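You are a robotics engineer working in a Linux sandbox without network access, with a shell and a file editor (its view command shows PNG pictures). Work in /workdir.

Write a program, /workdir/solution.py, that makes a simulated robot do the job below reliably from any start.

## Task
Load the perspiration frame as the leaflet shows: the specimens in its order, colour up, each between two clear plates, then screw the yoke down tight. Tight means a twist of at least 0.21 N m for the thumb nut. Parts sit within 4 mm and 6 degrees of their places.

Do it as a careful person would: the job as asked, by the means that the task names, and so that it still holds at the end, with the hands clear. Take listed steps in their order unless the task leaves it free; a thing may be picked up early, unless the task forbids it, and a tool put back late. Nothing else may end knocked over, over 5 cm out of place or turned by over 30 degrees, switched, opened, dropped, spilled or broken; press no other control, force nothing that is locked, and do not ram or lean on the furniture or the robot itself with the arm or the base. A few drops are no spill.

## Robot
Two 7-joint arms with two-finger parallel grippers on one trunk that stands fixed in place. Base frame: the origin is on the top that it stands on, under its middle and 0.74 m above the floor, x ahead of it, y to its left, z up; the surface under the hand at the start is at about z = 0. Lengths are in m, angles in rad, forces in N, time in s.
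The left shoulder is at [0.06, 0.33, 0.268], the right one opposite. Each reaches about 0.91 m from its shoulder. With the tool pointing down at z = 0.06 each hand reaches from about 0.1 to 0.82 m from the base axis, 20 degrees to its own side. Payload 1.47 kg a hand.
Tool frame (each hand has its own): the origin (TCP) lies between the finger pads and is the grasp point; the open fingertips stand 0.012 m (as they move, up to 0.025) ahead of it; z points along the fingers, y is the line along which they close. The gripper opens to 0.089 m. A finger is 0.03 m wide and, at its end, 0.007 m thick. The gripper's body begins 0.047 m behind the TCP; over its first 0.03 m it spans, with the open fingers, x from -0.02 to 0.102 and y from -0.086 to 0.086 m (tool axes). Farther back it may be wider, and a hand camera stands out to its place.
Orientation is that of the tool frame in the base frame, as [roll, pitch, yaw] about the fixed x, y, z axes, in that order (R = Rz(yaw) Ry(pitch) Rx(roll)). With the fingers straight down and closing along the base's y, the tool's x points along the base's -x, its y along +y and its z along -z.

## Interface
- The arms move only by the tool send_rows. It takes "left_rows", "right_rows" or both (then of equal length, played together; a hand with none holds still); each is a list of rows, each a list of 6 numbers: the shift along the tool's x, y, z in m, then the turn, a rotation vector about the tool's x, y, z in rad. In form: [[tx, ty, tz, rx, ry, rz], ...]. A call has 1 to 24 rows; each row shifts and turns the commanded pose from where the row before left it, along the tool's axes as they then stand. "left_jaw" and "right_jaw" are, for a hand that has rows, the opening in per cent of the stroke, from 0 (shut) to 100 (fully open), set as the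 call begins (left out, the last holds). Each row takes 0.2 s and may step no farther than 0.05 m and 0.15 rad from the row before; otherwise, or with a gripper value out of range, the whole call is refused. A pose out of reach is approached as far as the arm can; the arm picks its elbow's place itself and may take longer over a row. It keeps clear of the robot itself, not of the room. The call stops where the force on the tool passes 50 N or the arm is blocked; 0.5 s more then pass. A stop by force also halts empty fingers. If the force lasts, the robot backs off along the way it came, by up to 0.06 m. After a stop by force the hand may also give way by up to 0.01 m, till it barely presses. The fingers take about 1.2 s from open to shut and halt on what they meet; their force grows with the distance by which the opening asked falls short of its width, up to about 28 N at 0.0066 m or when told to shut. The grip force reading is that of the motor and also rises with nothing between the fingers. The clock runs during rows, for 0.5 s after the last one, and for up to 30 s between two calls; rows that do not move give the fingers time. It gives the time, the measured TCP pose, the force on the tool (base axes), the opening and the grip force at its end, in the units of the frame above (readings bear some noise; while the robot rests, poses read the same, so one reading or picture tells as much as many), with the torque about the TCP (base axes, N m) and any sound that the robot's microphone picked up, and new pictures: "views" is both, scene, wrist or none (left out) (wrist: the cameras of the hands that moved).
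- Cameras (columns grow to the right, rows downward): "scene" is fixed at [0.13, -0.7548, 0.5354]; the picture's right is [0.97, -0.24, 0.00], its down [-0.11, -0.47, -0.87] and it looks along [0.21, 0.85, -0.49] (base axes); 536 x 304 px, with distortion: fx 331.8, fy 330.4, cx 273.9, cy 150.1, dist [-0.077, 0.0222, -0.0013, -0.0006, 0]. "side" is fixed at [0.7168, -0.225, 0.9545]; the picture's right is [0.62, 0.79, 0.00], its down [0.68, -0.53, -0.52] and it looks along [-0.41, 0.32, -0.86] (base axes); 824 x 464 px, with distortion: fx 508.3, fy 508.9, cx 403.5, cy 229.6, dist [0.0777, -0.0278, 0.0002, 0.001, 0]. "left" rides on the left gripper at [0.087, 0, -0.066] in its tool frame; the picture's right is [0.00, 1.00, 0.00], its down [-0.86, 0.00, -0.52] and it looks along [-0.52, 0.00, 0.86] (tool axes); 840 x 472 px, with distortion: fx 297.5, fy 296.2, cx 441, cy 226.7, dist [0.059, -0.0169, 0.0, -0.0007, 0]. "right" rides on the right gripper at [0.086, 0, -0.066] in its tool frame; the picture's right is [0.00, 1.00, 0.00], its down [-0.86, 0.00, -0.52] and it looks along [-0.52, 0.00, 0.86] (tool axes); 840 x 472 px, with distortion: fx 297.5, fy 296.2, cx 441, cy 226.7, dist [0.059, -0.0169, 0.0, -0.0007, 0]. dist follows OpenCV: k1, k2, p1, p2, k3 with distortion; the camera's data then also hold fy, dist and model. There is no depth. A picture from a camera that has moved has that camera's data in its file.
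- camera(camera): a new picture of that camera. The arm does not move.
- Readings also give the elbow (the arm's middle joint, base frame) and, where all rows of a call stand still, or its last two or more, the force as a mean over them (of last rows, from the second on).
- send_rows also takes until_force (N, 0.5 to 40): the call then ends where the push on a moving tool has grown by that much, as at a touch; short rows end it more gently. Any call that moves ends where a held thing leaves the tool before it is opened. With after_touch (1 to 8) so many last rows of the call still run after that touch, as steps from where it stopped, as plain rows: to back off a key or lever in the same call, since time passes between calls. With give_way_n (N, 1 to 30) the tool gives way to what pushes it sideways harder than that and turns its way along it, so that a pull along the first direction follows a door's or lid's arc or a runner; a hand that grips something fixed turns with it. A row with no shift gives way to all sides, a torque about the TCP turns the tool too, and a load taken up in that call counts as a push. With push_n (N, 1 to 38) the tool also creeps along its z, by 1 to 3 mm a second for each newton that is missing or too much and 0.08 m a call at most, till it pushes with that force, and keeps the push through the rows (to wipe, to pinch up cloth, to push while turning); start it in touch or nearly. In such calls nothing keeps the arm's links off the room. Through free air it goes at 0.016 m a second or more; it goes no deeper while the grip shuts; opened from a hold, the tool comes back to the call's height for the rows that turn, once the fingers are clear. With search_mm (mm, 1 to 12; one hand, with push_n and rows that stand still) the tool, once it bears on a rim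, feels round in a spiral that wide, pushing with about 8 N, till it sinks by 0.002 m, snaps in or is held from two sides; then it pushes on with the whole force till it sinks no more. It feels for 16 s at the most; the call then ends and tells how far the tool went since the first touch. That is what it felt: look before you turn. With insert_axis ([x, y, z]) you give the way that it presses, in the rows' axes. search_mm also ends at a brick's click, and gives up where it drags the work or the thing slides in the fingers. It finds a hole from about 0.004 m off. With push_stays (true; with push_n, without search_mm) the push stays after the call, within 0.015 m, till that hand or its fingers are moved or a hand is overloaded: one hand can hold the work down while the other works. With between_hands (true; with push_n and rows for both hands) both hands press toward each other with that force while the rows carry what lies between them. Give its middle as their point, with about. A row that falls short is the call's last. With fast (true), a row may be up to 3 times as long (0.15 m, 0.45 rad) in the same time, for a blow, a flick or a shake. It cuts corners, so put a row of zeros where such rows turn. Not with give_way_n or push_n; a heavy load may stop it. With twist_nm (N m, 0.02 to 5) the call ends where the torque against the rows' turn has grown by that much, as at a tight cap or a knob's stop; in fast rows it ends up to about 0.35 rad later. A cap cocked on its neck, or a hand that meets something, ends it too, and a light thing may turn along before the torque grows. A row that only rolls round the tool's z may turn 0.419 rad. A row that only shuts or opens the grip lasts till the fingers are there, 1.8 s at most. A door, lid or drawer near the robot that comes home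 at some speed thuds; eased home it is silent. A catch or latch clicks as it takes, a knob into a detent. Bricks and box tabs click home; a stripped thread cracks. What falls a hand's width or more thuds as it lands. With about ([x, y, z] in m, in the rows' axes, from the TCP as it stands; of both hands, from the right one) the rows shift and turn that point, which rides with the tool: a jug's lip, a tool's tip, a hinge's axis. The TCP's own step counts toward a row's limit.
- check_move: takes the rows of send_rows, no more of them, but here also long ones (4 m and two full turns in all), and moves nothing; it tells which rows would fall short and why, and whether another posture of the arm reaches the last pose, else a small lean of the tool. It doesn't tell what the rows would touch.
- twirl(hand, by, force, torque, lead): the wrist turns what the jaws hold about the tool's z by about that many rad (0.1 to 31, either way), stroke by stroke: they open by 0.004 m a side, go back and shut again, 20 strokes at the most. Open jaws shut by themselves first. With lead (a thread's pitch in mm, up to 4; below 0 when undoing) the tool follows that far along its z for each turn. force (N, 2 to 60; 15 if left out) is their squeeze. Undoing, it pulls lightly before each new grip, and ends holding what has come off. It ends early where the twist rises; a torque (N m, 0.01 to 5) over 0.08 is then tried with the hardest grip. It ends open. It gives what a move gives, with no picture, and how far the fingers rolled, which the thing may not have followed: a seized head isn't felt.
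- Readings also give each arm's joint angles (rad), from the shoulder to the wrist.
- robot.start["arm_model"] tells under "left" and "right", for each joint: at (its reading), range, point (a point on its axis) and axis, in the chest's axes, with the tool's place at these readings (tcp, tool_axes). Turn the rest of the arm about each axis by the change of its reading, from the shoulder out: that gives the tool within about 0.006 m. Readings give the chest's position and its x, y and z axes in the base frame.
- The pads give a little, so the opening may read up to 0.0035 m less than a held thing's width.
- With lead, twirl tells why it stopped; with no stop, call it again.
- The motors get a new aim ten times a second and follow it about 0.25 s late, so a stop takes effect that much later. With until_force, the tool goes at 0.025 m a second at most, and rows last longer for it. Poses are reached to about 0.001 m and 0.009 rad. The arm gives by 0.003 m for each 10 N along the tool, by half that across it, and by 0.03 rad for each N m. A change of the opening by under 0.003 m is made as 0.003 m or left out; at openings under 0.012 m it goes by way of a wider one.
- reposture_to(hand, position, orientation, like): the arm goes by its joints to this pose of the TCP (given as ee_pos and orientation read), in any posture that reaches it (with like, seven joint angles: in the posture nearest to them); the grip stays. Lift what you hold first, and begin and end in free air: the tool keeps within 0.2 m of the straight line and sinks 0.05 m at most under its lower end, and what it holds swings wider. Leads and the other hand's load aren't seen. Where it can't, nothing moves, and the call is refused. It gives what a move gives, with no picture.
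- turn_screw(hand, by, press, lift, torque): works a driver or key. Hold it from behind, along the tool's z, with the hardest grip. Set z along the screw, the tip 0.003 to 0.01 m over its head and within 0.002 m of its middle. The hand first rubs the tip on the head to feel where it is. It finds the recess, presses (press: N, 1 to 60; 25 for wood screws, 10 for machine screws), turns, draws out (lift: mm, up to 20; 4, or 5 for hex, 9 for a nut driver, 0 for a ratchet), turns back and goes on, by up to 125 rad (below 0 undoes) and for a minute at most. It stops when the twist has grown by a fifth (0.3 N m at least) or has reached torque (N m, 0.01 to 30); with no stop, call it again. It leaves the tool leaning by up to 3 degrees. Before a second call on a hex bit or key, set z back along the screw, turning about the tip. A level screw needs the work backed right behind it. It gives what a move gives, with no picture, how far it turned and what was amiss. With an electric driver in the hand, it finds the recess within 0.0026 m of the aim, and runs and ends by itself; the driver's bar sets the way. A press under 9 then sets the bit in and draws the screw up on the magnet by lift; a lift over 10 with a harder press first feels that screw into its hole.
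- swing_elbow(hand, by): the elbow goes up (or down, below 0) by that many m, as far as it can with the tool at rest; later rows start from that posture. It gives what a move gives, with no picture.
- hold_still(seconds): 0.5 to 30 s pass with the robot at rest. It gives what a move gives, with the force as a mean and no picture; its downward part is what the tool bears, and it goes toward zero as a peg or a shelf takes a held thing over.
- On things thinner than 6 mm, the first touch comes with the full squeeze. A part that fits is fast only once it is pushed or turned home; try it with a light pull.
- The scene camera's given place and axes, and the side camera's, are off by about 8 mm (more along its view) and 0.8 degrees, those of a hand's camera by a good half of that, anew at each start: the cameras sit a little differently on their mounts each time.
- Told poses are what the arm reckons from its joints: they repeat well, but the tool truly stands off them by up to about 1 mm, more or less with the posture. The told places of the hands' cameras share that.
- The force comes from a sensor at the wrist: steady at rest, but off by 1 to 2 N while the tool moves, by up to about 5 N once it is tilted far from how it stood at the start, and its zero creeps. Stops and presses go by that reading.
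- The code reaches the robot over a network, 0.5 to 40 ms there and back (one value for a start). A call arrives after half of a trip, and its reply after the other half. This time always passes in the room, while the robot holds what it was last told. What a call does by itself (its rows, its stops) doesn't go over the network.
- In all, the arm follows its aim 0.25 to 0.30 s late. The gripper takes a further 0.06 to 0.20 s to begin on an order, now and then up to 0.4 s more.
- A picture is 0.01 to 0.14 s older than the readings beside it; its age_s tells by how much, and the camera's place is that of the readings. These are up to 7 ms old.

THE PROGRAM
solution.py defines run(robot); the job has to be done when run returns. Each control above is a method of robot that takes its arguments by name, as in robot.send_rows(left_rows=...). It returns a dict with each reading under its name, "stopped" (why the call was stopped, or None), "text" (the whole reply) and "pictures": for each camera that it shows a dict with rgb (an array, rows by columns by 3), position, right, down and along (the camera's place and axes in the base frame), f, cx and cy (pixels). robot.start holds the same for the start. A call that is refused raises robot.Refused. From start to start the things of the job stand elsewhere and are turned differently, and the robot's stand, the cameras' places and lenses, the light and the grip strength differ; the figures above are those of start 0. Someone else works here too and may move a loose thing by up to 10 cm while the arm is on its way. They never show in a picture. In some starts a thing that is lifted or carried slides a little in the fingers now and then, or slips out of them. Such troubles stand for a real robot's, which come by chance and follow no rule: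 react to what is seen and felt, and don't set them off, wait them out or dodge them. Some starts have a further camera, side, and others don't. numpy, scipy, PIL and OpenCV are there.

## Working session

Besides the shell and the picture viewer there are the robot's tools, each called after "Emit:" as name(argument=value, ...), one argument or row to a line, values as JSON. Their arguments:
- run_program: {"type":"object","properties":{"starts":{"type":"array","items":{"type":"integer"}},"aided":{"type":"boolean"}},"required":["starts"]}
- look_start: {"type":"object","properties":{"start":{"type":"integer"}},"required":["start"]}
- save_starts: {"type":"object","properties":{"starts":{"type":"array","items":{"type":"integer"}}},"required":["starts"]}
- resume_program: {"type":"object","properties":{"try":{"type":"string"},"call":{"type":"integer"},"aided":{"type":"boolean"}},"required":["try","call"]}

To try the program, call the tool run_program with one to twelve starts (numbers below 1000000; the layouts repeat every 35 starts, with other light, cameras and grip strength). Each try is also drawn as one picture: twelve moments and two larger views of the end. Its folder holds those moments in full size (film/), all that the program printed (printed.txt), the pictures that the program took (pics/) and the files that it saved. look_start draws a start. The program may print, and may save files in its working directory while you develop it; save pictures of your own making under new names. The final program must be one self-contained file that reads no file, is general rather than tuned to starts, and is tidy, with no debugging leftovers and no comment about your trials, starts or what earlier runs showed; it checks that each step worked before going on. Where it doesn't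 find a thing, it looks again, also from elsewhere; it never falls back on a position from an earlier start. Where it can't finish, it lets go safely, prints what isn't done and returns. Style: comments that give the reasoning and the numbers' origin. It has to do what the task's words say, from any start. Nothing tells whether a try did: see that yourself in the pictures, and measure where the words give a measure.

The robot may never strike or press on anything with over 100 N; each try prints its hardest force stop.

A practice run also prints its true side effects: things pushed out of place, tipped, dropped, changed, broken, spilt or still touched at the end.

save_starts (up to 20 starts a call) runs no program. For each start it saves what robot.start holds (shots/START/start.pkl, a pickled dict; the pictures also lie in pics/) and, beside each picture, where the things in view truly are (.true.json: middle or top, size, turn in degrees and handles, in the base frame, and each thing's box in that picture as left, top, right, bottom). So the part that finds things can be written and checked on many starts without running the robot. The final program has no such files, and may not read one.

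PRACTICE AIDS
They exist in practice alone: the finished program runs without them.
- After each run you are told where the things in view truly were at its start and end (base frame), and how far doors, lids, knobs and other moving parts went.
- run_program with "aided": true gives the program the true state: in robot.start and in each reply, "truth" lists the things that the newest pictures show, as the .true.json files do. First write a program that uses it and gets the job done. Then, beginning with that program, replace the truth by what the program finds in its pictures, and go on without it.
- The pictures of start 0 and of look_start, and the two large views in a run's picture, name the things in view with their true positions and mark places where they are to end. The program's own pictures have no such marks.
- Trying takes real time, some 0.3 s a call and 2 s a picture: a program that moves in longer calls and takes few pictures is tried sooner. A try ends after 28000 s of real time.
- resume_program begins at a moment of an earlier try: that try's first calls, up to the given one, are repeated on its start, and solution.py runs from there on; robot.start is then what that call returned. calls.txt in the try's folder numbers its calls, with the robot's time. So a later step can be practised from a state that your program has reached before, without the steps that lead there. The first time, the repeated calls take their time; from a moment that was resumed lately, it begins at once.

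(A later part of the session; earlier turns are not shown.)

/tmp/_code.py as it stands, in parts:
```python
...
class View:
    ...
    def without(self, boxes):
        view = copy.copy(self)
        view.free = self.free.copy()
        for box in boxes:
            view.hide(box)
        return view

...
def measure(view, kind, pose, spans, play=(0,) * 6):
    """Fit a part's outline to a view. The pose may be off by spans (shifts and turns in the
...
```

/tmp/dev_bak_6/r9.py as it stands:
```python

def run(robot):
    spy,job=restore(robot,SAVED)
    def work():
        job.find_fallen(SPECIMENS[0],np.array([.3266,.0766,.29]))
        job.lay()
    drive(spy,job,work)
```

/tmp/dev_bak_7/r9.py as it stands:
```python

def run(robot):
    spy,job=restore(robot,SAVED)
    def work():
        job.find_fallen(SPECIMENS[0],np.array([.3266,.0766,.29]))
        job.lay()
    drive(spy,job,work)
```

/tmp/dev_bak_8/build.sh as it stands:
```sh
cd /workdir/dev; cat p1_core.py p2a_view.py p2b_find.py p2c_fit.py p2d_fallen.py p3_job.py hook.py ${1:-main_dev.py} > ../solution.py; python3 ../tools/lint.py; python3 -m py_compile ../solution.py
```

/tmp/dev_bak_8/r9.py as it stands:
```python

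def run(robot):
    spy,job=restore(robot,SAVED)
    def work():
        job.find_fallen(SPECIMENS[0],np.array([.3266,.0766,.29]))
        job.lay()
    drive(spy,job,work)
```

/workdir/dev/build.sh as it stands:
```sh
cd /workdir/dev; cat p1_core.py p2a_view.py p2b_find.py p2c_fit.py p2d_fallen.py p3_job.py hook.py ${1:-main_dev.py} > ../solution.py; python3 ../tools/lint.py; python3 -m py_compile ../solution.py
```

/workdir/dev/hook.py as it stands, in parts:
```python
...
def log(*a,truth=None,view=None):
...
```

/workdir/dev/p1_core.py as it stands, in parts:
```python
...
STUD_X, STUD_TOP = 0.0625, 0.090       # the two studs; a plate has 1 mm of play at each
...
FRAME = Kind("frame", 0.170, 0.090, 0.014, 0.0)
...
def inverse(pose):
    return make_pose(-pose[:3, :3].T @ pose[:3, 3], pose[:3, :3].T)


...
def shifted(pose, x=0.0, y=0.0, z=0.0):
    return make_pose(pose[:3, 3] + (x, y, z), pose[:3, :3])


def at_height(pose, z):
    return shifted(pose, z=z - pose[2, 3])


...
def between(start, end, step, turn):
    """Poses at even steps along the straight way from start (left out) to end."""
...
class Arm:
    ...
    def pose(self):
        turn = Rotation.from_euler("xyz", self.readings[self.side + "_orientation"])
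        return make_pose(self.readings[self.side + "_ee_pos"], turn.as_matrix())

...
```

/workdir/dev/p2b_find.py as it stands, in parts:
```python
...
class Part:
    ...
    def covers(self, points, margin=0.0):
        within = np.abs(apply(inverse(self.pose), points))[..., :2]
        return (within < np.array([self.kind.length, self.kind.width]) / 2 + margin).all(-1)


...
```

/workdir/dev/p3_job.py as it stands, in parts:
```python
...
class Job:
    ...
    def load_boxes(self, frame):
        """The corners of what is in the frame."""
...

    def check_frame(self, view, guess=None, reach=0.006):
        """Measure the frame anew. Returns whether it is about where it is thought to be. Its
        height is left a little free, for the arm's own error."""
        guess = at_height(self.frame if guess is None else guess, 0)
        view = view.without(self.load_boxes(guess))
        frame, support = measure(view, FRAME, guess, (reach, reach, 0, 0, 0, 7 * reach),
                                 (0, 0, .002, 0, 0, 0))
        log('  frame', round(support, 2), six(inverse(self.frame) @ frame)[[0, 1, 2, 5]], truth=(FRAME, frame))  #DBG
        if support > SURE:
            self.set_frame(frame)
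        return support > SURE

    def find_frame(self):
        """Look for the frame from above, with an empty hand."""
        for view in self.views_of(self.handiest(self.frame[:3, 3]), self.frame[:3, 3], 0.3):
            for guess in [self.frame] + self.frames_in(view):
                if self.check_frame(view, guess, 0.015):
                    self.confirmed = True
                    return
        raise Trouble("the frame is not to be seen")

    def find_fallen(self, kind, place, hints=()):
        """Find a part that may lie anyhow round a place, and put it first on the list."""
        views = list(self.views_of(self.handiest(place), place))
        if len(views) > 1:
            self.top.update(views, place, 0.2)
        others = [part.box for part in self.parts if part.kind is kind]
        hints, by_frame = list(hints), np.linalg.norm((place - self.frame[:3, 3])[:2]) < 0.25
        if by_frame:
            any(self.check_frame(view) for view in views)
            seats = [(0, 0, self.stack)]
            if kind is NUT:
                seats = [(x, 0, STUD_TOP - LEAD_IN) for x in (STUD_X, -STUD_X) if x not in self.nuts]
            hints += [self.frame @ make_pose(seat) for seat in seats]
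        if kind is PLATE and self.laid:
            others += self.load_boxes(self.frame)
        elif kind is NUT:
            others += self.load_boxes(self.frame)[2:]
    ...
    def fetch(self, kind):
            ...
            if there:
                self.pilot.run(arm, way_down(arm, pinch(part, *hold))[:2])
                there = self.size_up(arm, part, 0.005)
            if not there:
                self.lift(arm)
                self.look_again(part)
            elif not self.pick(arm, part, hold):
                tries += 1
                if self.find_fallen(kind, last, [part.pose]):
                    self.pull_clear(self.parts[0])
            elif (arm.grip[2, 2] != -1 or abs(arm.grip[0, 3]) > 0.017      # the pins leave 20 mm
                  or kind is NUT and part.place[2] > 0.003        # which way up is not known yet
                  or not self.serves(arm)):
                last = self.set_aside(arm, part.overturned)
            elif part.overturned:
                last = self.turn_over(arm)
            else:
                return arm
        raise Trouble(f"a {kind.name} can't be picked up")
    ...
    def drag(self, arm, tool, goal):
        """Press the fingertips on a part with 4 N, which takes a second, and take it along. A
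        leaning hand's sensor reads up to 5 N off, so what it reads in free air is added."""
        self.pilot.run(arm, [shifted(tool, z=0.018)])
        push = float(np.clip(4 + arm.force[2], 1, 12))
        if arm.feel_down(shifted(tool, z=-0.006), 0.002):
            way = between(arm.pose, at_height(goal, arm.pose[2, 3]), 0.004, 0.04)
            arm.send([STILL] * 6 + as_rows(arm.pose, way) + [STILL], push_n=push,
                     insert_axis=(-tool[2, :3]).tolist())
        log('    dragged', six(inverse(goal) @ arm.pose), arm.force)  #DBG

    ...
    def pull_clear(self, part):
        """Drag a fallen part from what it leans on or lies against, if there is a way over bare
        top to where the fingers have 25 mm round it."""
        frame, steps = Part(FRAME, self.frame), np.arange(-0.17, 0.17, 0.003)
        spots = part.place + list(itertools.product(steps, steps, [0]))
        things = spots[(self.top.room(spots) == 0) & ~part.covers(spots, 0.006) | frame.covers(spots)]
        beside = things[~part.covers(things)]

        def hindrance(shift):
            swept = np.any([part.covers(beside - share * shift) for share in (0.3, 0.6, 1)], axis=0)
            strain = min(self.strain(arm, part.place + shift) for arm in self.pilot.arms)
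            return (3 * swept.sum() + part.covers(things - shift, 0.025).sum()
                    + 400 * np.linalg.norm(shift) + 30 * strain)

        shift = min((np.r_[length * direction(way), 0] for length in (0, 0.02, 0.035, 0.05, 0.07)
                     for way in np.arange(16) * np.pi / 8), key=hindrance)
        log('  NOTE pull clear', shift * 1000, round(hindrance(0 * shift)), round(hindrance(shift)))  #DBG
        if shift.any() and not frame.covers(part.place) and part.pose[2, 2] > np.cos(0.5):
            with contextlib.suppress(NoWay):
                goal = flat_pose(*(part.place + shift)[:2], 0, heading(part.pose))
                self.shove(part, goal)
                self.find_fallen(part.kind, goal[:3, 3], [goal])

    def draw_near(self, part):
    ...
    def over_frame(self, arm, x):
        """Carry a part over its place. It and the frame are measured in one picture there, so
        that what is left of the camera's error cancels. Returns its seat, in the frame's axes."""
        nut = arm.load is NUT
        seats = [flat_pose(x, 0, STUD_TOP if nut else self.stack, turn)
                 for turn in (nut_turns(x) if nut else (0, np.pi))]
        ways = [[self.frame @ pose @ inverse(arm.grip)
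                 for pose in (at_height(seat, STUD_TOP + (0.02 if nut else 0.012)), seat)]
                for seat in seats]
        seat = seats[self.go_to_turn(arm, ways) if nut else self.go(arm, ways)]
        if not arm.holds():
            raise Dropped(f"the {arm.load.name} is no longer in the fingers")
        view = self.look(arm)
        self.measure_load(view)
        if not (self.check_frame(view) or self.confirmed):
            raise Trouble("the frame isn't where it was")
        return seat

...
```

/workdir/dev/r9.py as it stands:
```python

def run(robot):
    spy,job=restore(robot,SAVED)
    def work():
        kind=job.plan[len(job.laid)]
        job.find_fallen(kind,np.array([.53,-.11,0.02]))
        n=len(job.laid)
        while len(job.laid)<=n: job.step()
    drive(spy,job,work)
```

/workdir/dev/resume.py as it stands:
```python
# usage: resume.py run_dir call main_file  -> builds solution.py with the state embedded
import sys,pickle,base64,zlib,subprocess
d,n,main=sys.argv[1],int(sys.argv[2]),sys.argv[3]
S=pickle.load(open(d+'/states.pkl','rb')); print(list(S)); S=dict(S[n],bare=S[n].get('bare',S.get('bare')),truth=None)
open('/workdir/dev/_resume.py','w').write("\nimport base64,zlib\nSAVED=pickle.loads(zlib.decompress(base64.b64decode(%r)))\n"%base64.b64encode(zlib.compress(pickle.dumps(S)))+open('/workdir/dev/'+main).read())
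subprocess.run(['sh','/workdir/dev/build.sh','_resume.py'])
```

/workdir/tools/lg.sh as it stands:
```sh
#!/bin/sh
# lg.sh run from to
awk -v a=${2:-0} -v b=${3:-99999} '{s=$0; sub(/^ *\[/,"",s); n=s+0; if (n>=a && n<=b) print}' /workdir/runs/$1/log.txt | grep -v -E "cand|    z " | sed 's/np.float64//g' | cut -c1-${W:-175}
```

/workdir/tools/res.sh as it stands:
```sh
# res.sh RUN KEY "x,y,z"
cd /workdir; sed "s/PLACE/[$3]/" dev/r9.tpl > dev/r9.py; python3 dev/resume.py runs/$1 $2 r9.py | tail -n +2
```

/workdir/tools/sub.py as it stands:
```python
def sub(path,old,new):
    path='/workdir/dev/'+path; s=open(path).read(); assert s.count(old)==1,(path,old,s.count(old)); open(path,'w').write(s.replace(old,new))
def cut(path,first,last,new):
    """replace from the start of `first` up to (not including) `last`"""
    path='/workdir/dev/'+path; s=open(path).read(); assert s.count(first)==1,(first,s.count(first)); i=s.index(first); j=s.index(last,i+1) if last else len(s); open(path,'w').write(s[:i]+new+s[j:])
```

```bash
cd /workdir; grep -v "frame 0\." runs/042_start73/log.txt | cut -c1-150 | head -40; sh tools/res.sh 040_start39 292 .44,-.066,0
```

```text
[9]     cand 0.06 -0.31 [ 296.2 -206.2   12.7] [-0.16  0.1 ]
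[9]     cand 0.92 1.45 [363.8 -18.6   6.6] [  0.07 -14.3 ]
[9]     cand 0.92 1.46 [363.8 -18.6   6.6] [  0.28 -14.36]
[9]     cand 0.92 1.45 [363.8 -18.6   6.6] [-0.18 14.45]
[9]     cand 0.93 1.45 [363.8 -18.6   6.6] [  0.08 -14.16]
[9]     cand 0.94 1.45 [363.8 -18.6   6.7] [ -0.06 -14.38]
[9]     cand 0.93 1.45 [363.8 -18.6   6.7] [  0.14 -14.2 ]
[9]   RECOVER clear plate 2.39 [ 10.4 200.6   6.2] [ -0. -14.] | true [ 0.5 -0.1] foot -6.7 yaw 0.4 tilt 15
[9] LAY clear plate
[9]   holds [(np.float64(2.23), [0.0, -0.014, 0.088, -0.0]), (np.float64(2.23), [3.142, -0.014, 0.088, -0.0]), (np.float64(2.22), [0.0, 0.014, 0.088, 
[16]   low True [-0.   0.3 -7.2  0.  -0.1  0. ]
[17]   pick failed 0.0496
[29]     cand 0.06 1.12 [363.5 -18.    7.1] [  0.35 -13.62]
[29]     cand 0.03 -0.32 [ 295.5 -206.9   15.1] [0.54 0.84]
[29]     cand 0.92 1.57 [360.3 -23.    5.7] [  0.3  -12.49]
[29]     cand 0.92 1.57 [360.3 -23.    5.7] [  0.15 -12.53]
[29]   RECOVER clear plate 2.49 [  8.1 194.8   5. ] [  0. -13.] | true [-0.2  0.3] foot -5.7 yaw 0.0 tilt 13
[29]   NOTE pull clear [-14.14 -14.14   0.  ] 137 8
[29]   NOTE shove clear plate [ 4.5 20.3 -1.4 12.5  0.2 -0. ] 4
[35]     dragged [-0.3  0.2  1.9 -0.2  0.  -0.1] [-0.1  0.1 -0.2]
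[45]   frame 1.0 [ 0.7 -3.6 -0.7  0.6] | true [0.7 1.7] foot -0.0 yaw 0.5 tilt 0
[45]     cand 0.0 0.78 [350.2 -39.8  -0.1] [ 0.27 -0.1 ]
[45]     cand 0.15 -0.04 [ 293.6 -212.6   16.2] [ 0.52 -2.72]
[45]     cand 0.99 1.84 [356.3 -29.8  -0.6] [0.28 0.46]
[45]   RECOVER clear plate 2.83 [  7.5 190.7  -0.6] [0. 0.] | true [0.2 0.4] foot 0.6 yaw 0.7 tilt 0
[45]   holds [(np.float64(2.25), [3.142, 0.03, -0.0, 0.0]), (np.float64(2.0), [0.0, 0.03, -0.0, 0.0]), (np.float64(2.0), [0.0, -0.03, -0.0, 0.0])]
[48]   size clear plate [1.] [ 0.1 -0.   0.7 -0.3  0.   0.1] | true [0.1 0.4] foot -0.1 yaw 0.6 tilt 0
[50]   size clear plate [1.] [ 0.2 -0.1 -0.   0.2  0.1 -0. ] | true [-0.   0.5] foot 0.0 yaw 0.6 tilt 0
[54]   low True [  0.3   0.1 -16.   -0.1   0.1   0.2]
[54]   pick failed 0.072
[66]     cand 0.99 1.63 [356.2 -29.7  -0.5] [0.4  0.16]
[66]     cand 0.03 -0.2 [ 295.6 -206.7   14.1] [0.32 0.83]
[66]   RECOVER clear plate 2.63 [  6.3 187.7  -0.8] [0. 0.] | true [0.  0.4] foot 0.5 yaw 0.7 tilt 0
[66]   NOTE pull clear [-14.14 -14.14   0.  ] 69 8
[66]   NOTE shove clear plate [ 4.6 19.5  0.4 -0.2  0.4  0. ] 4
[72]     dragged [-0.5  0.2 -0.8  0.  -0.  -0.1] [0.6 1.  4.3]
[82]   frame 1.0 [ 0.3 -2.5 -0.3  0.5] | true [1.  1.2] foot -0.0 yaw 0.6 tilt 0
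[82]     cand 1.0 1.63 [342.4 -42.8  -0.5] [0.41 0.3 ]
[82]     cand 0.05 -0.01 [ 295.  -208.8   14.5] [ 0.31 -0.9 ]
[82]   RECOVER clear plate 2.63 [ -1.9 173.7  -0.5] [0. 0.] | true [0.3 0.4] foot 0.5 yaw -0.1 tilt 0
```

Emit:
resume_program(
  try="040_start39",
  call=292,
  aided=true,
)

```text
start 39: the program ran to its end; ended at 775 s after 83 calls; force stops 0; side effects: none; picture: runs/043_start39/film.png
truly, at the start (base frame, m): frame base middle [0.525, -0.111, 0.045], turned 104.0 degrees; acrylic plate middle [0.372, -0.099, 0.015], turned 109.0 degrees; webbing specimen middle [0.818, -0.094, 0.013], turned 108.0 degrees; acrylic plate middle [0.287, -0.128, 0.015], turned 109.0 degrees; webbing specimen middle [0.679, -0.138, 0.013], turned 108.0 degrees; acrylic plate middle [0.202, -0.157, 0.015], turned 109.0 degrees; webbing specimen middle [0.887, -0.071, 0.013], turned 108.0 degrees; acrylic plate middle [0.263, 0.129, 0.015], turned 90.0 degrees; webbing specimen middle [0.748, -0.116, 0.013], turned 108.0 degrees; acrylic plate middle [0.173, 0.13, 0.015], turned 90.0 degrees; pressure plate middle [0.353, 0.129, 0.023], turned 90.0 degrees; yoke bar middle [0.542, 0.041, 0.004], turned -163.0 degrees; thumb nut middle [0.723, 0.037, 0.008], turned -1.0 degrees; thumb nut middle [0.637, 0.123, 0.008], turned 28.0 degrees; plate rest middle [0.287, -0.128, 0.006], turned 19.0 degrees; plate rest middle [0.263, 0.129, 0.006], turned 0.0 degrees
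truly, at the end (base frame, m): frame base middle [0.525, -0.111, 0.045], turned 104.0 degrees; acrylic plate middle [0.371, -0.101, 0.015], turned 96.0 degrees; webbing specimen middle [0.525, -0.109, 0.02], turned 103.0 degrees; acrylic plate middle [0.525, -0.11, 0.017], turned 103.0 degrees; webbing specimen middle [0.617, -0.264, 0.001], turned 107.0 degrees; acrylic plate middle [0.211, -0.154, 0.015], turned 109.0 degrees; webbing specimen middle [0.882, -0.073, 0.013], turned 108.0 degrees; acrylic plate middle [0.364, -0.261, 0.003], turned 103.0 degrees; webbing specimen middle [0.513, -0.3, 0.001], turned 116.0 degrees; acrylic plate middle [0.173, 0.13, 0.015], turned 90.0 degrees; pressure plate middle [0.353, 0.129, 0.023], turned 90.0 degrees; yoke bar middle [0.542, 0.041, 0.004], turned -163.0 degrees; thumb nut middle [0.723, 0.037, 0.008], turned -1.0 degrees; thumb nut middle [0.637, 0.123, 0.008], turned 28.0 degrees; leaflet middle [0.64, 0.272, 0.133], turned 2.0 degrees
TROUBLE the frame isn't where it was
real 75
```

```bash
cd /workdir; grep -v "frame 0\." runs/043_start39/log.txt | cut -c1-150 | head -40; sh tools/res.sh 040_start39 588 .53,-.11,0.02
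```

```text
[10]     cand 0.34 0.1 [ 525.  -110.    17.5] [-1.96  1.73]
[10]     cand 0.72 1.67 [444.5 -66.4  12. ] [ -6.05 -11.31]
[10]   RECOVER clear plate 2.39 [61.7 67.6 12.5] [ -6. -11.] | true [ 0.1 -0.1] foot -12.0 yaw -0.6 tilt 14
[10] LAY clear plate
[10]   holds [(np.float64(1.85), [0.0, 0.03, 0.0, -0.0]), (np.float64(1.85), [3.142, 0.03, 0.0, -0.0]), (np.float64(1.84), [0.0, 0.03, 0.0, -0.037])]
[17]   low True [ -0.7   0.9 -10.6   0.1   0.2   0.3]
[18]   pick failed 0.0499
[29]     cand 0.06 1.3 [444.9 -65.3  11.3] [ -5.74 -13.84]
[29]     cand 0.33 0.06 [ 525.  -110.4   18. ] [-1.88  1.28]
[29]     cand 0.67 1.56 [450.  -64.9  12.8] [ -5.76 -13.45]
[29]     cand 0.66 1.56 [450.  -64.9  12.7] [ -5.64 -13.33]
[29]   RECOVER clear plate 2.23 [61.3 63.  13.4] [ -6. -13.] | true [0.6 0.2] foot -12.8 yaw -0.9 tilt 15
[29]   NOTE pull clear [-26.79  64.67   0.  ] 540 335
[29]   NOTE shove clear plate [67.1 23.6 -0.6 13.4 -5.9  0.7] 2
[36]     dragged [-0.8  0.2  2.7  0.1  0.   0.1] [-1.  -0.1  4.5]
[47]     cand 0.04 1.31 [425.6   0.1   3.2] [-2.9   2.17]
[47]     cand 0.23 0.06 [ 525.7 -115.    19.7] [ 1.94 -0.37]
[47]     cand 0.93 1.83 [426.4  -5.4   6.4] [-6.95 -0.39]
[47]   RECOVER clear plate 2.76 [127.6  73.3   8.2] [-7. -0.] | true [0.  0.3] foot -6.4 yaw 0.2 tilt 7
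[47]   holds [(np.float64(2.65), [3.142, -0.014, 0.0, -0.085]), (np.float64(2.41), [0.0, -0.014, 0.0, -0.0]), (np.float64(2.41), [0.0, -0.014, 0.0, -0
[54]   low False [-0.2  0.4  1.7 -0.1  0.  -0.1]
[61]   aim 0.13 [-2.2  0.  -0.3  0.   0.  -0. ] 0.85 [-1.2 -0.5  0.6  0.  -5.7 -0.1] | true [0.5 0.9] foot -5.6 yaw 0.6 tilt 5
[68]   NOTE set aside [ 363.7 -259.5    6.4] 0.0235
[80]     cand 1.0 1.86 [ 364.3 -260.6    0.4] [-0.05 -0.38]
[80]     cand 0.16 0.07 [ 524.5 -111.9   24. ] [ 0.17 -5.59]
[80]     cand 1.0 1.86 [ 364.3 -260.6    0.4] [0.05 0.69]
[80]   RECOVER clear plate 2.86 [-107.5  189.2   -1.9] [0. 1.] | true [-0.3  0.4] foot -0.4 yaw 0.9 tilt 0
```

Emit:
resume_program(
  try="040_start39",
  call=588,
  aided=true,
)

```text
start 39: the program ran to its end; ended at 1210 s after 25 calls; force stops 0; side effects: none; picture: runs/044_start39/film.png
truly, at the start (base frame, m): frame base middle [0.525, -0.111, 0.045], turned 104.0 degrees; acrylic plate middle [0.372, -0.099, 0.015], turned 109.0 degrees; webbing specimen middle [0.818, -0.094, 0.013], turned 108.0 degrees; acrylic plate middle [0.287, -0.128, 0.015], turned 109.0 degrees; webbing specimen middle [0.679, -0.138, 0.013], turned 108.0 degrees; acrylic plate middle [0.202, -0.157, 0.015], turned 109.0 degrees; webbing specimen middle [0.887, -0.071, 0.013], turned 108.0 degrees; acrylic plate middle [0.263, 0.129, 0.015], turned 90.0 degrees; webbing specimen middle [0.748, -0.116, 0.013], turned 108.0 degrees; acrylic plate middle [0.173, 0.13, 0.015], turned 90.0 degrees; pressure plate middle [0.353, 0.129, 0.023], turned 90.0 degrees; yoke bar middle [0.542, 0.041, 0.004], turned -163.0 degrees; thumb nut middle [0.723, 0.037, 0.008], turned -1.0 degrees; thumb nut middle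 [0.637, 0.123, 0.008], turned 28.0 degrees; plate rest middle [0.287, -0.128, 0.006], turned 19.0 degrees; plate rest middle [0.263, 0.129, 0.006], turned 0.0 degrees
truly, at the end (base frame, m): frame base middle [0.525, -0.111, 0.045], turned 104.0 degrees; acrylic plate middle [0.377, -0.101, 0.015], turned 96.0 degrees; webbing specimen middle [0.524, -0.109, 0.02], turned 104.0 degrees; acrylic plate middle [0.524, -0.11, 0.017], turned 104.0 degrees; webbing specimen middle [0.527, -0.11, 0.028], turned 104.0 degrees; acrylic plate middle [0.218, -0.154, 0.015], turned 108.0 degrees; webbing specimen middle [0.882, -0.073, 0.013], turned 108.0 degrees; acrylic plate middle [0.524, -0.111, 0.024], turned 104.0 degrees; webbing specimen middle [0.513, -0.3, 0.001], turned 116.0 degrees; acrylic plate middle [0.173, 0.13, 0.015], turned 90.0 degrees; pressure plate middle [0.353, 0.129, 0.023], turned 90.0 degrees; yoke bar middle [0.542, 0.041, 0.004], turned -163.0 degrees; thumb nut middle [0.723, 0.037, 0.008], turned -1.0 degrees; thumb nut middle [0.637, 0.123, 0.008], turned 28.0 degrees; leaflet middle [0.64, 0.272, 0.133], turned 2.0 degrees
DONE
real 26
```

```bash
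cd /workdir; grep -v "frame 0\." runs/044_start39/log.txt | cut -c1-150 | head -40
```

```text
[10]     cand 0.31 1.11 [ 527.  -110.2   24.6] [-0.   -7.31]
[10]     cand 0.84 1.83 [ 534.5 -108.7   26.4] [-0.    0.64]
[10]     cand 0.84 1.83 [ 534.5 -108.7   26.4] [0.02 0.11]
[10]   RECOVER blue specimen 2.67 [-0.3 -9.2 26.2] [0. 0.] | true [-0.2  0.5] foot -0.4 yaw 1.2 tilt 0
[10] LAY blue specimen
[10]   NOTE shove blue specimen [  0.2   9.2 -26.2  -0.1   0.    0.3] 4
[16]     dragged [ 1.2 -0.  -0.6 -0.1  0.4  0.1] [1.1 0.3 4.4]
[18]   laid NOTE fell in | true [ 0.1 -1.7] foot -0.6 yaw 0.9 tilt 0
[19]   inspect 0.96 [ 0.4 -2.8 -0.1  0.   0.   0.1] | true [-0.4  0.5] foot 0.2 yaw 1.0 tilt 0
```

```bash
cd /workdir; W=150 tools/lg.sh 043_start39 54 62 ; ls runs/043_start39/pics | grep -v json | tail -8; grep -h "frame 0\.\|frame 1\." runs/040_start39/log.txt | awk '{print $3}' | sort -n | awk '{a[NR]=$1} END{for(i=1;i<=NR;i+=int(NR/20)) printf a[i]" "; print ""}'
```

```text
[54]   low False [-0.2  0.4  1.7 -0.1  0.  -0.1]
[61]   aim 0.13 [-2.2  0.  -0.3  0.   0.  -0. ] 0.85 [-1.2 -0.5  0.6  0.  -5.7 -0.1] | true [0.5 0.9] foot -5.6 yaw 0.6 tilt 5
[61]   frame 0.0 [-1.  -0.   1.2  0.6] | true [ 4.2 -0.1] foot 0.7 yaw 0.8 tilt 0
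367_right.png
379_right.png
383_right.png
386_right.png
401_right.png
414_right.png
418_right.png
421_right.png
0.0 0.59 0.85 0.86 0.88 0.92 0.93 0.93 0.94 0.94 0.94 0.97 0.97 0.97 0.98 0.98 0.98 0.98 0.99 1.0 1.0 1.0 1.0 1.0 
```

```bash
cd /workdir; grep "frame [01]\." runs/043_start39/log.txt | cut -c1-120; ls runs/043_start39/pics/*.png | tail -12 | tr '\n' ' '; python3 - <<'E'
import cv2,numpy as np,glob
fs=sorted(glob.glob('/workdir/runs/043_start39/pics/*_[lr]*.png'))[-7:]
ims=[cv2.imread(f) for f in fs[:4]]
for im,f in zip(ims,fs): cv2.putText(im,f[-14:],(5,20),0,.6,(0,255,255),2)
cv2.imwrite('/workdir/view/a.png',np.vstack([np.hstack(ims[:2]),np.hstack(ims[2:])]))
E
```

```text
[10]   frame 0.96 [ 2.4  0.6  0.6 -0. ] | true [ 0.1 -0.7] foot 0.4 yaw 0.9 tilt 0
[29]   frame 0.91 [ 0.2 -0.7 -0.2 -0.5] | true [-0.1 -0.1] foot 0.6 yaw 1.4 tilt 0
[47]   frame 0.62 [-3.2 -0.  -1.2 -0.1] | true [ 3.1 -0. ] foot 1.9 yaw 1.5 tilt 0
[61]   frame 0.0 [-1.  -0.   1.2  0.6] | true [ 4.2 -0.1] foot 0.7 yaw 0.8 tilt 0
[80]   frame 0.73 [1.7 1.4 4.2 0.7] | true [ 1.4 -1.5] foot -2.3 yaw 0.8 tilt 0
runs/043_start39/pics/343_right.png runs/043_start39/pics/347_right.png runs/043_start39/pics/361_right.png runs/043_start39/pics/364_right.png runs/043_start39/pics/367_right.png runs/043_start39/pics/379_right.png runs/043_start39/pics/383_right.png runs/043_start39/pics/386_right.png runs/043_start39/pics/401_right.png runs/043_start39/pics/414_right.png runs/043_start39/pics/418_right.png runs/043_start39/pics/421_right.png 
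```

View /workdir/view/a.png

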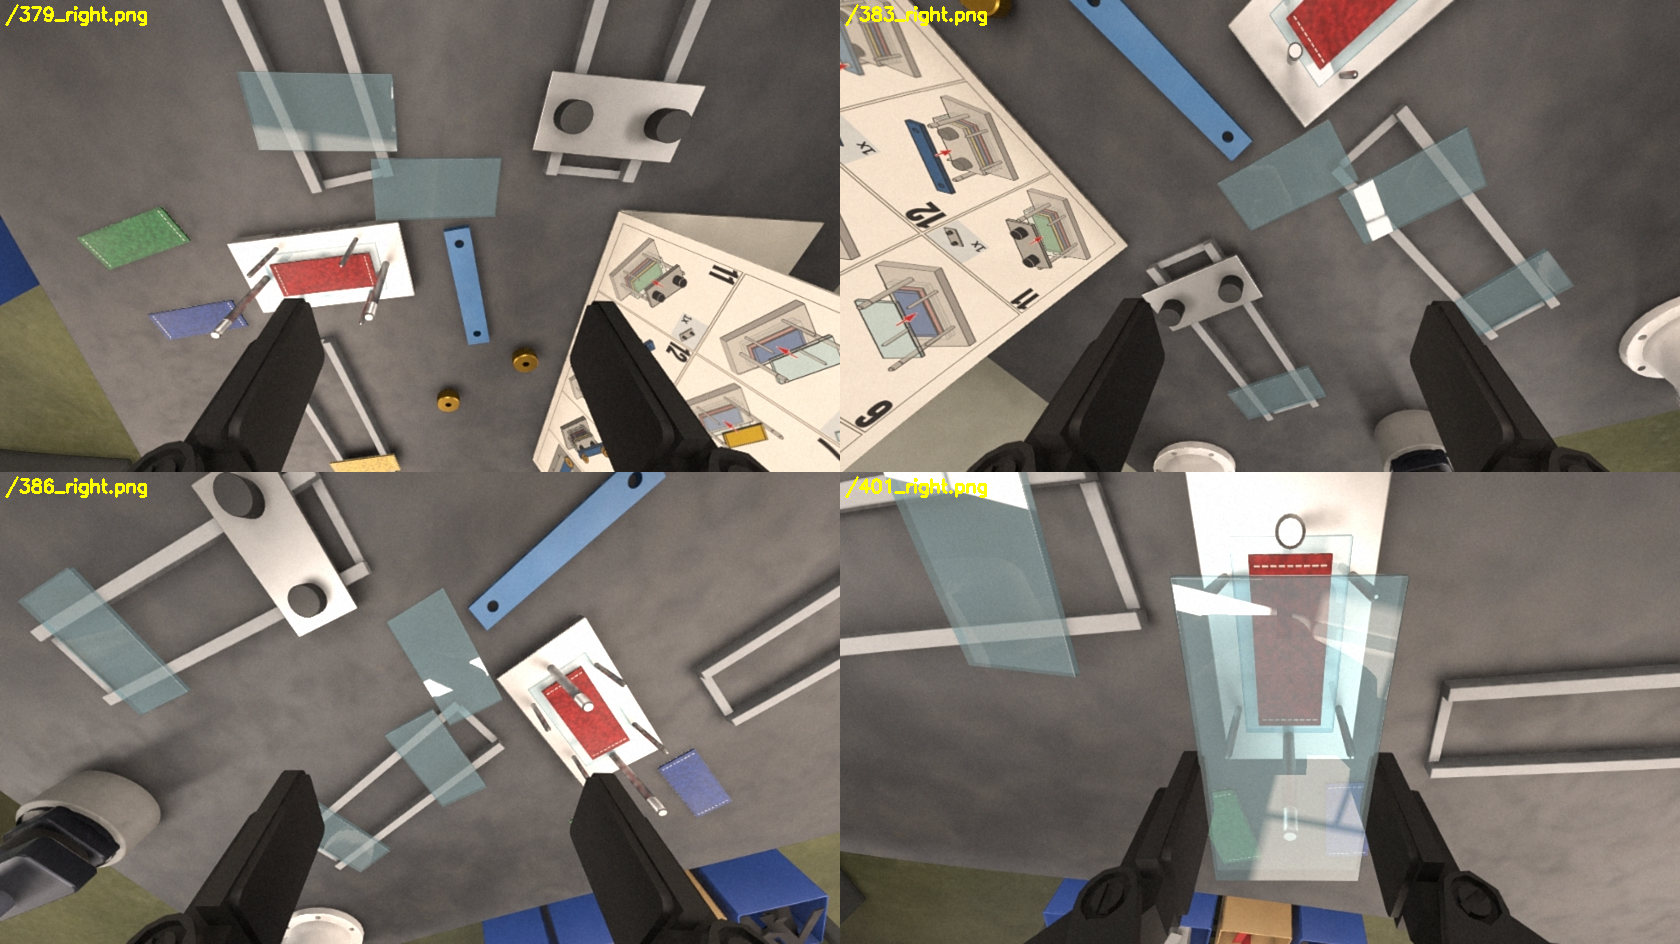

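```bash
cd /workdir; grep -n "check_frame(" dev/p3_job.py dev/m_*.py | cut -c1-120; cat > /tmp/e2.py <<'E'
from sub import *
cut('p3_job.py',"        ways = [[self.frame @ pose @ inverse(arm.grip)\n","        seat = seats[self.go_to_turn",'''        # With the hand off the middle, the frame's end would be out of the picture.
        centred = shifted(arm.grip, x=-arm.grip[0, 3])
        ways = [[self.frame @ at_height(seat, STUD_TOP + (0.02 if nut else 0.012)) @ inverse(centred),
                 self.frame @ seat @ inverse(arm.grip)] for seat in seats]
''')
cut('p3_job.py',"    def check_frame(self, view, guess=None, reach=0.006):","        log('  frame'",'''    def check_frame(self, *views, guess=None, reach=0.006):
        """Measure the frame anew, in the view that shows it best. Returns whether it is about
        where it is thought to be. Its height is left a little free, for the arm's own error."""
        guess = at_height(self.frame if guess is None else guess, 0)
        fits = [measure(view.without(self.load_boxes(guess)), FRAME, guess,
                        (reach, reach, 0, 0, 0, 7 * reach), (0, 0, .002, 0, 0, 0)) for view in views]
        frame, support = max(fits, key=lambda fit: fit[1], default=(guess, 0))
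''')
sub('p3_job.py',"self.check_frame(view, guess, 0.015)","self.check_frame(view, guess=guess, reach=0.015)")
sub('p3_job.py',"any(self.check_frame(view) for view in views)","self.check_frame(*views)")
sub('p3_job.py',"""                if self.find_fallen(kind, last, [part.pose]):
                    self.pull_clear(self.parts[0])
""","""                part = self.find_fallen(kind, last, [part.pose])
                for _ in range(3):
                    part = part and self.pull_clear(part)
""")
sub('p3_job.py','top to where the fingers have 25 mm round it."""','top to where the fingers have 30 mm round it. Returns it as it is found after that."""')
sub('p3_job.py',"part.covers(things - shift, 0.025)","part.covers(things - shift, 0.03)")
sub('p3_job.py',"""                self.find_fallen(part.kind, goal[:3, 3], [goal])
""","""                return self.find_fallen(part.kind, goal[:3, 3], [goal])
        return None
""")
sub('p3_job.py',"""            way = between(arm.pose, at_height(goal, arm.pose[2, 3]), 0.004, 0.04)
""","""            ahead = (goal - tool)[:3, 3]        # hand and pads give by 1.5 mm
            goal = shifted(goal, *0.0015 * ahead / np.linalg.norm(ahead))
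            way = between(arm.pose, at_height(goal, arm.pose[2, 3]), 0.004, 0.04)
""")
sub('p3_job.py',"+ 400 * np.linalg.norm(shift) + 30 * strain)","+ 400 * np.linalg.norm(shift) + 30 * strain + 20 * shift.any())")
E
PYTHONPATH=tools python3 /tmp/e2.py && sh dev/build.sh; sed -n '/^def locate/,$p' dev/p2d_fallen.py | tail -42
```

```text
dev/p3_job.py:268:    def check_frame(self, view, guess=None, reach=0.006):
dev/p3_job.py:284:                if self.check_frame(view, guess, 0.015):
dev/p3_job.py:297:            any(self.check_frame(view) for view in views)
dev/p3_job.py:850:        self.check_frame(self.look(arm))
dev/p3_job.py:902:        if not (self.check_frame(view) or self.confirmed):
dev/p3_job.py:969:            self.check_frame(view)
            clue.blur(radius)
        best = np.argsort(-score(places, turns))[:keep]
        places, turns = places[best], turns[best]
        for _ in range(10):
            moves = dice.normal(size=(keep, 24, 6)) * step * dice.random((keep, 24, 1))
            moves[:, 0] = 0
            spins = Rotation.from_rotvec(moves[..., 3:].reshape(-1, 3) * (45, 25, 20))
            turns = turns.repeat(24, 0) @ spins.as_matrix()
            places = (places[:, None] + moves[..., :3]).reshape(-1, 3)
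            places[:, 2] += np.maximum(0, -0.002 - height(places, turns))
            best = score(places, turns).reshape(keep, 24).argmax(1) + 24 * np.arange(keep)
            places, turns = places[best], turns[best]
    poses = list(hints)
    for k in np.argsort(-score(places, turns)):
        if all(np.linalg.norm(places[k] - p[:3, 3]) + 0.05 * np.linalg.norm(turns[k, :, 2] - p[:3, 2])
               > 0.004 for p in poses):
            poses.append(make_pose(places[k], turns[k]))
    found = []
    for pose in poses[:len(hints) + 8]:
        pose, support = polish(views, kind, pose, (.002, .002, .002, .05, .03, .03 * (kind is not NUT)))
        single = pose[None, :3, 3], pose[None, :3, :3]
        log('    cand', round(support, 2), round(score(*single)[0], 2), six(pose)[:3], np.degrees(np.arcsin(pose[2, :2])))  #DBG
        if height(*single) > -0.003:
            found.append(Part(kind, pose, support + score(*single)[0], fallen=True))
    return max(found, key=lambda part: part.score, default=Part(kind, make_pose(place)))


def on_its_rim(views, place):
    """A nut that stands on the top within 15 mm of a place, or None. Cut at the height of its
    axis, what is brass in all views is then 30 mm long and under 21 mm wide, and not round."""
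    steps = np.arange(-30, 31) * 0.001
    patches = [view.patch(flat_pose(*place[:2], NUT.width / 2, 0), steps, steps) for view in views]
    brass = np.all([has_hue(colours, NUT.hue, 0.2) | ~free for colours, free in patches], axis=0)
    if place[2] > NUT.width or not 250 < brass.sum() < 650:
        return None
    points = place[:2] + steps[np.argwhere(brass)[:, ::-1]]
    spread, axes = np.linalg.eigh(np.cov(points.T))
    log('  RECOVER rim', brass.sum(), 4000 * np.sqrt(spread))  #DBG
    if spread[0] > 0.5 * spread[1] or not 0.026 < 4 * np.sqrt(spread[1]) < 0.037:
        return None
    middle = flat_pose(*points.mean(0), NUT.width / 2, np.arctan2(axes[1, 0], axes[0, 0]))
    return Part(NUT, middle @ nudge((NUT.thickness / 2, 0, 0, 0, -np.pi / 2, 0)), 2 * FOUND, True)
```

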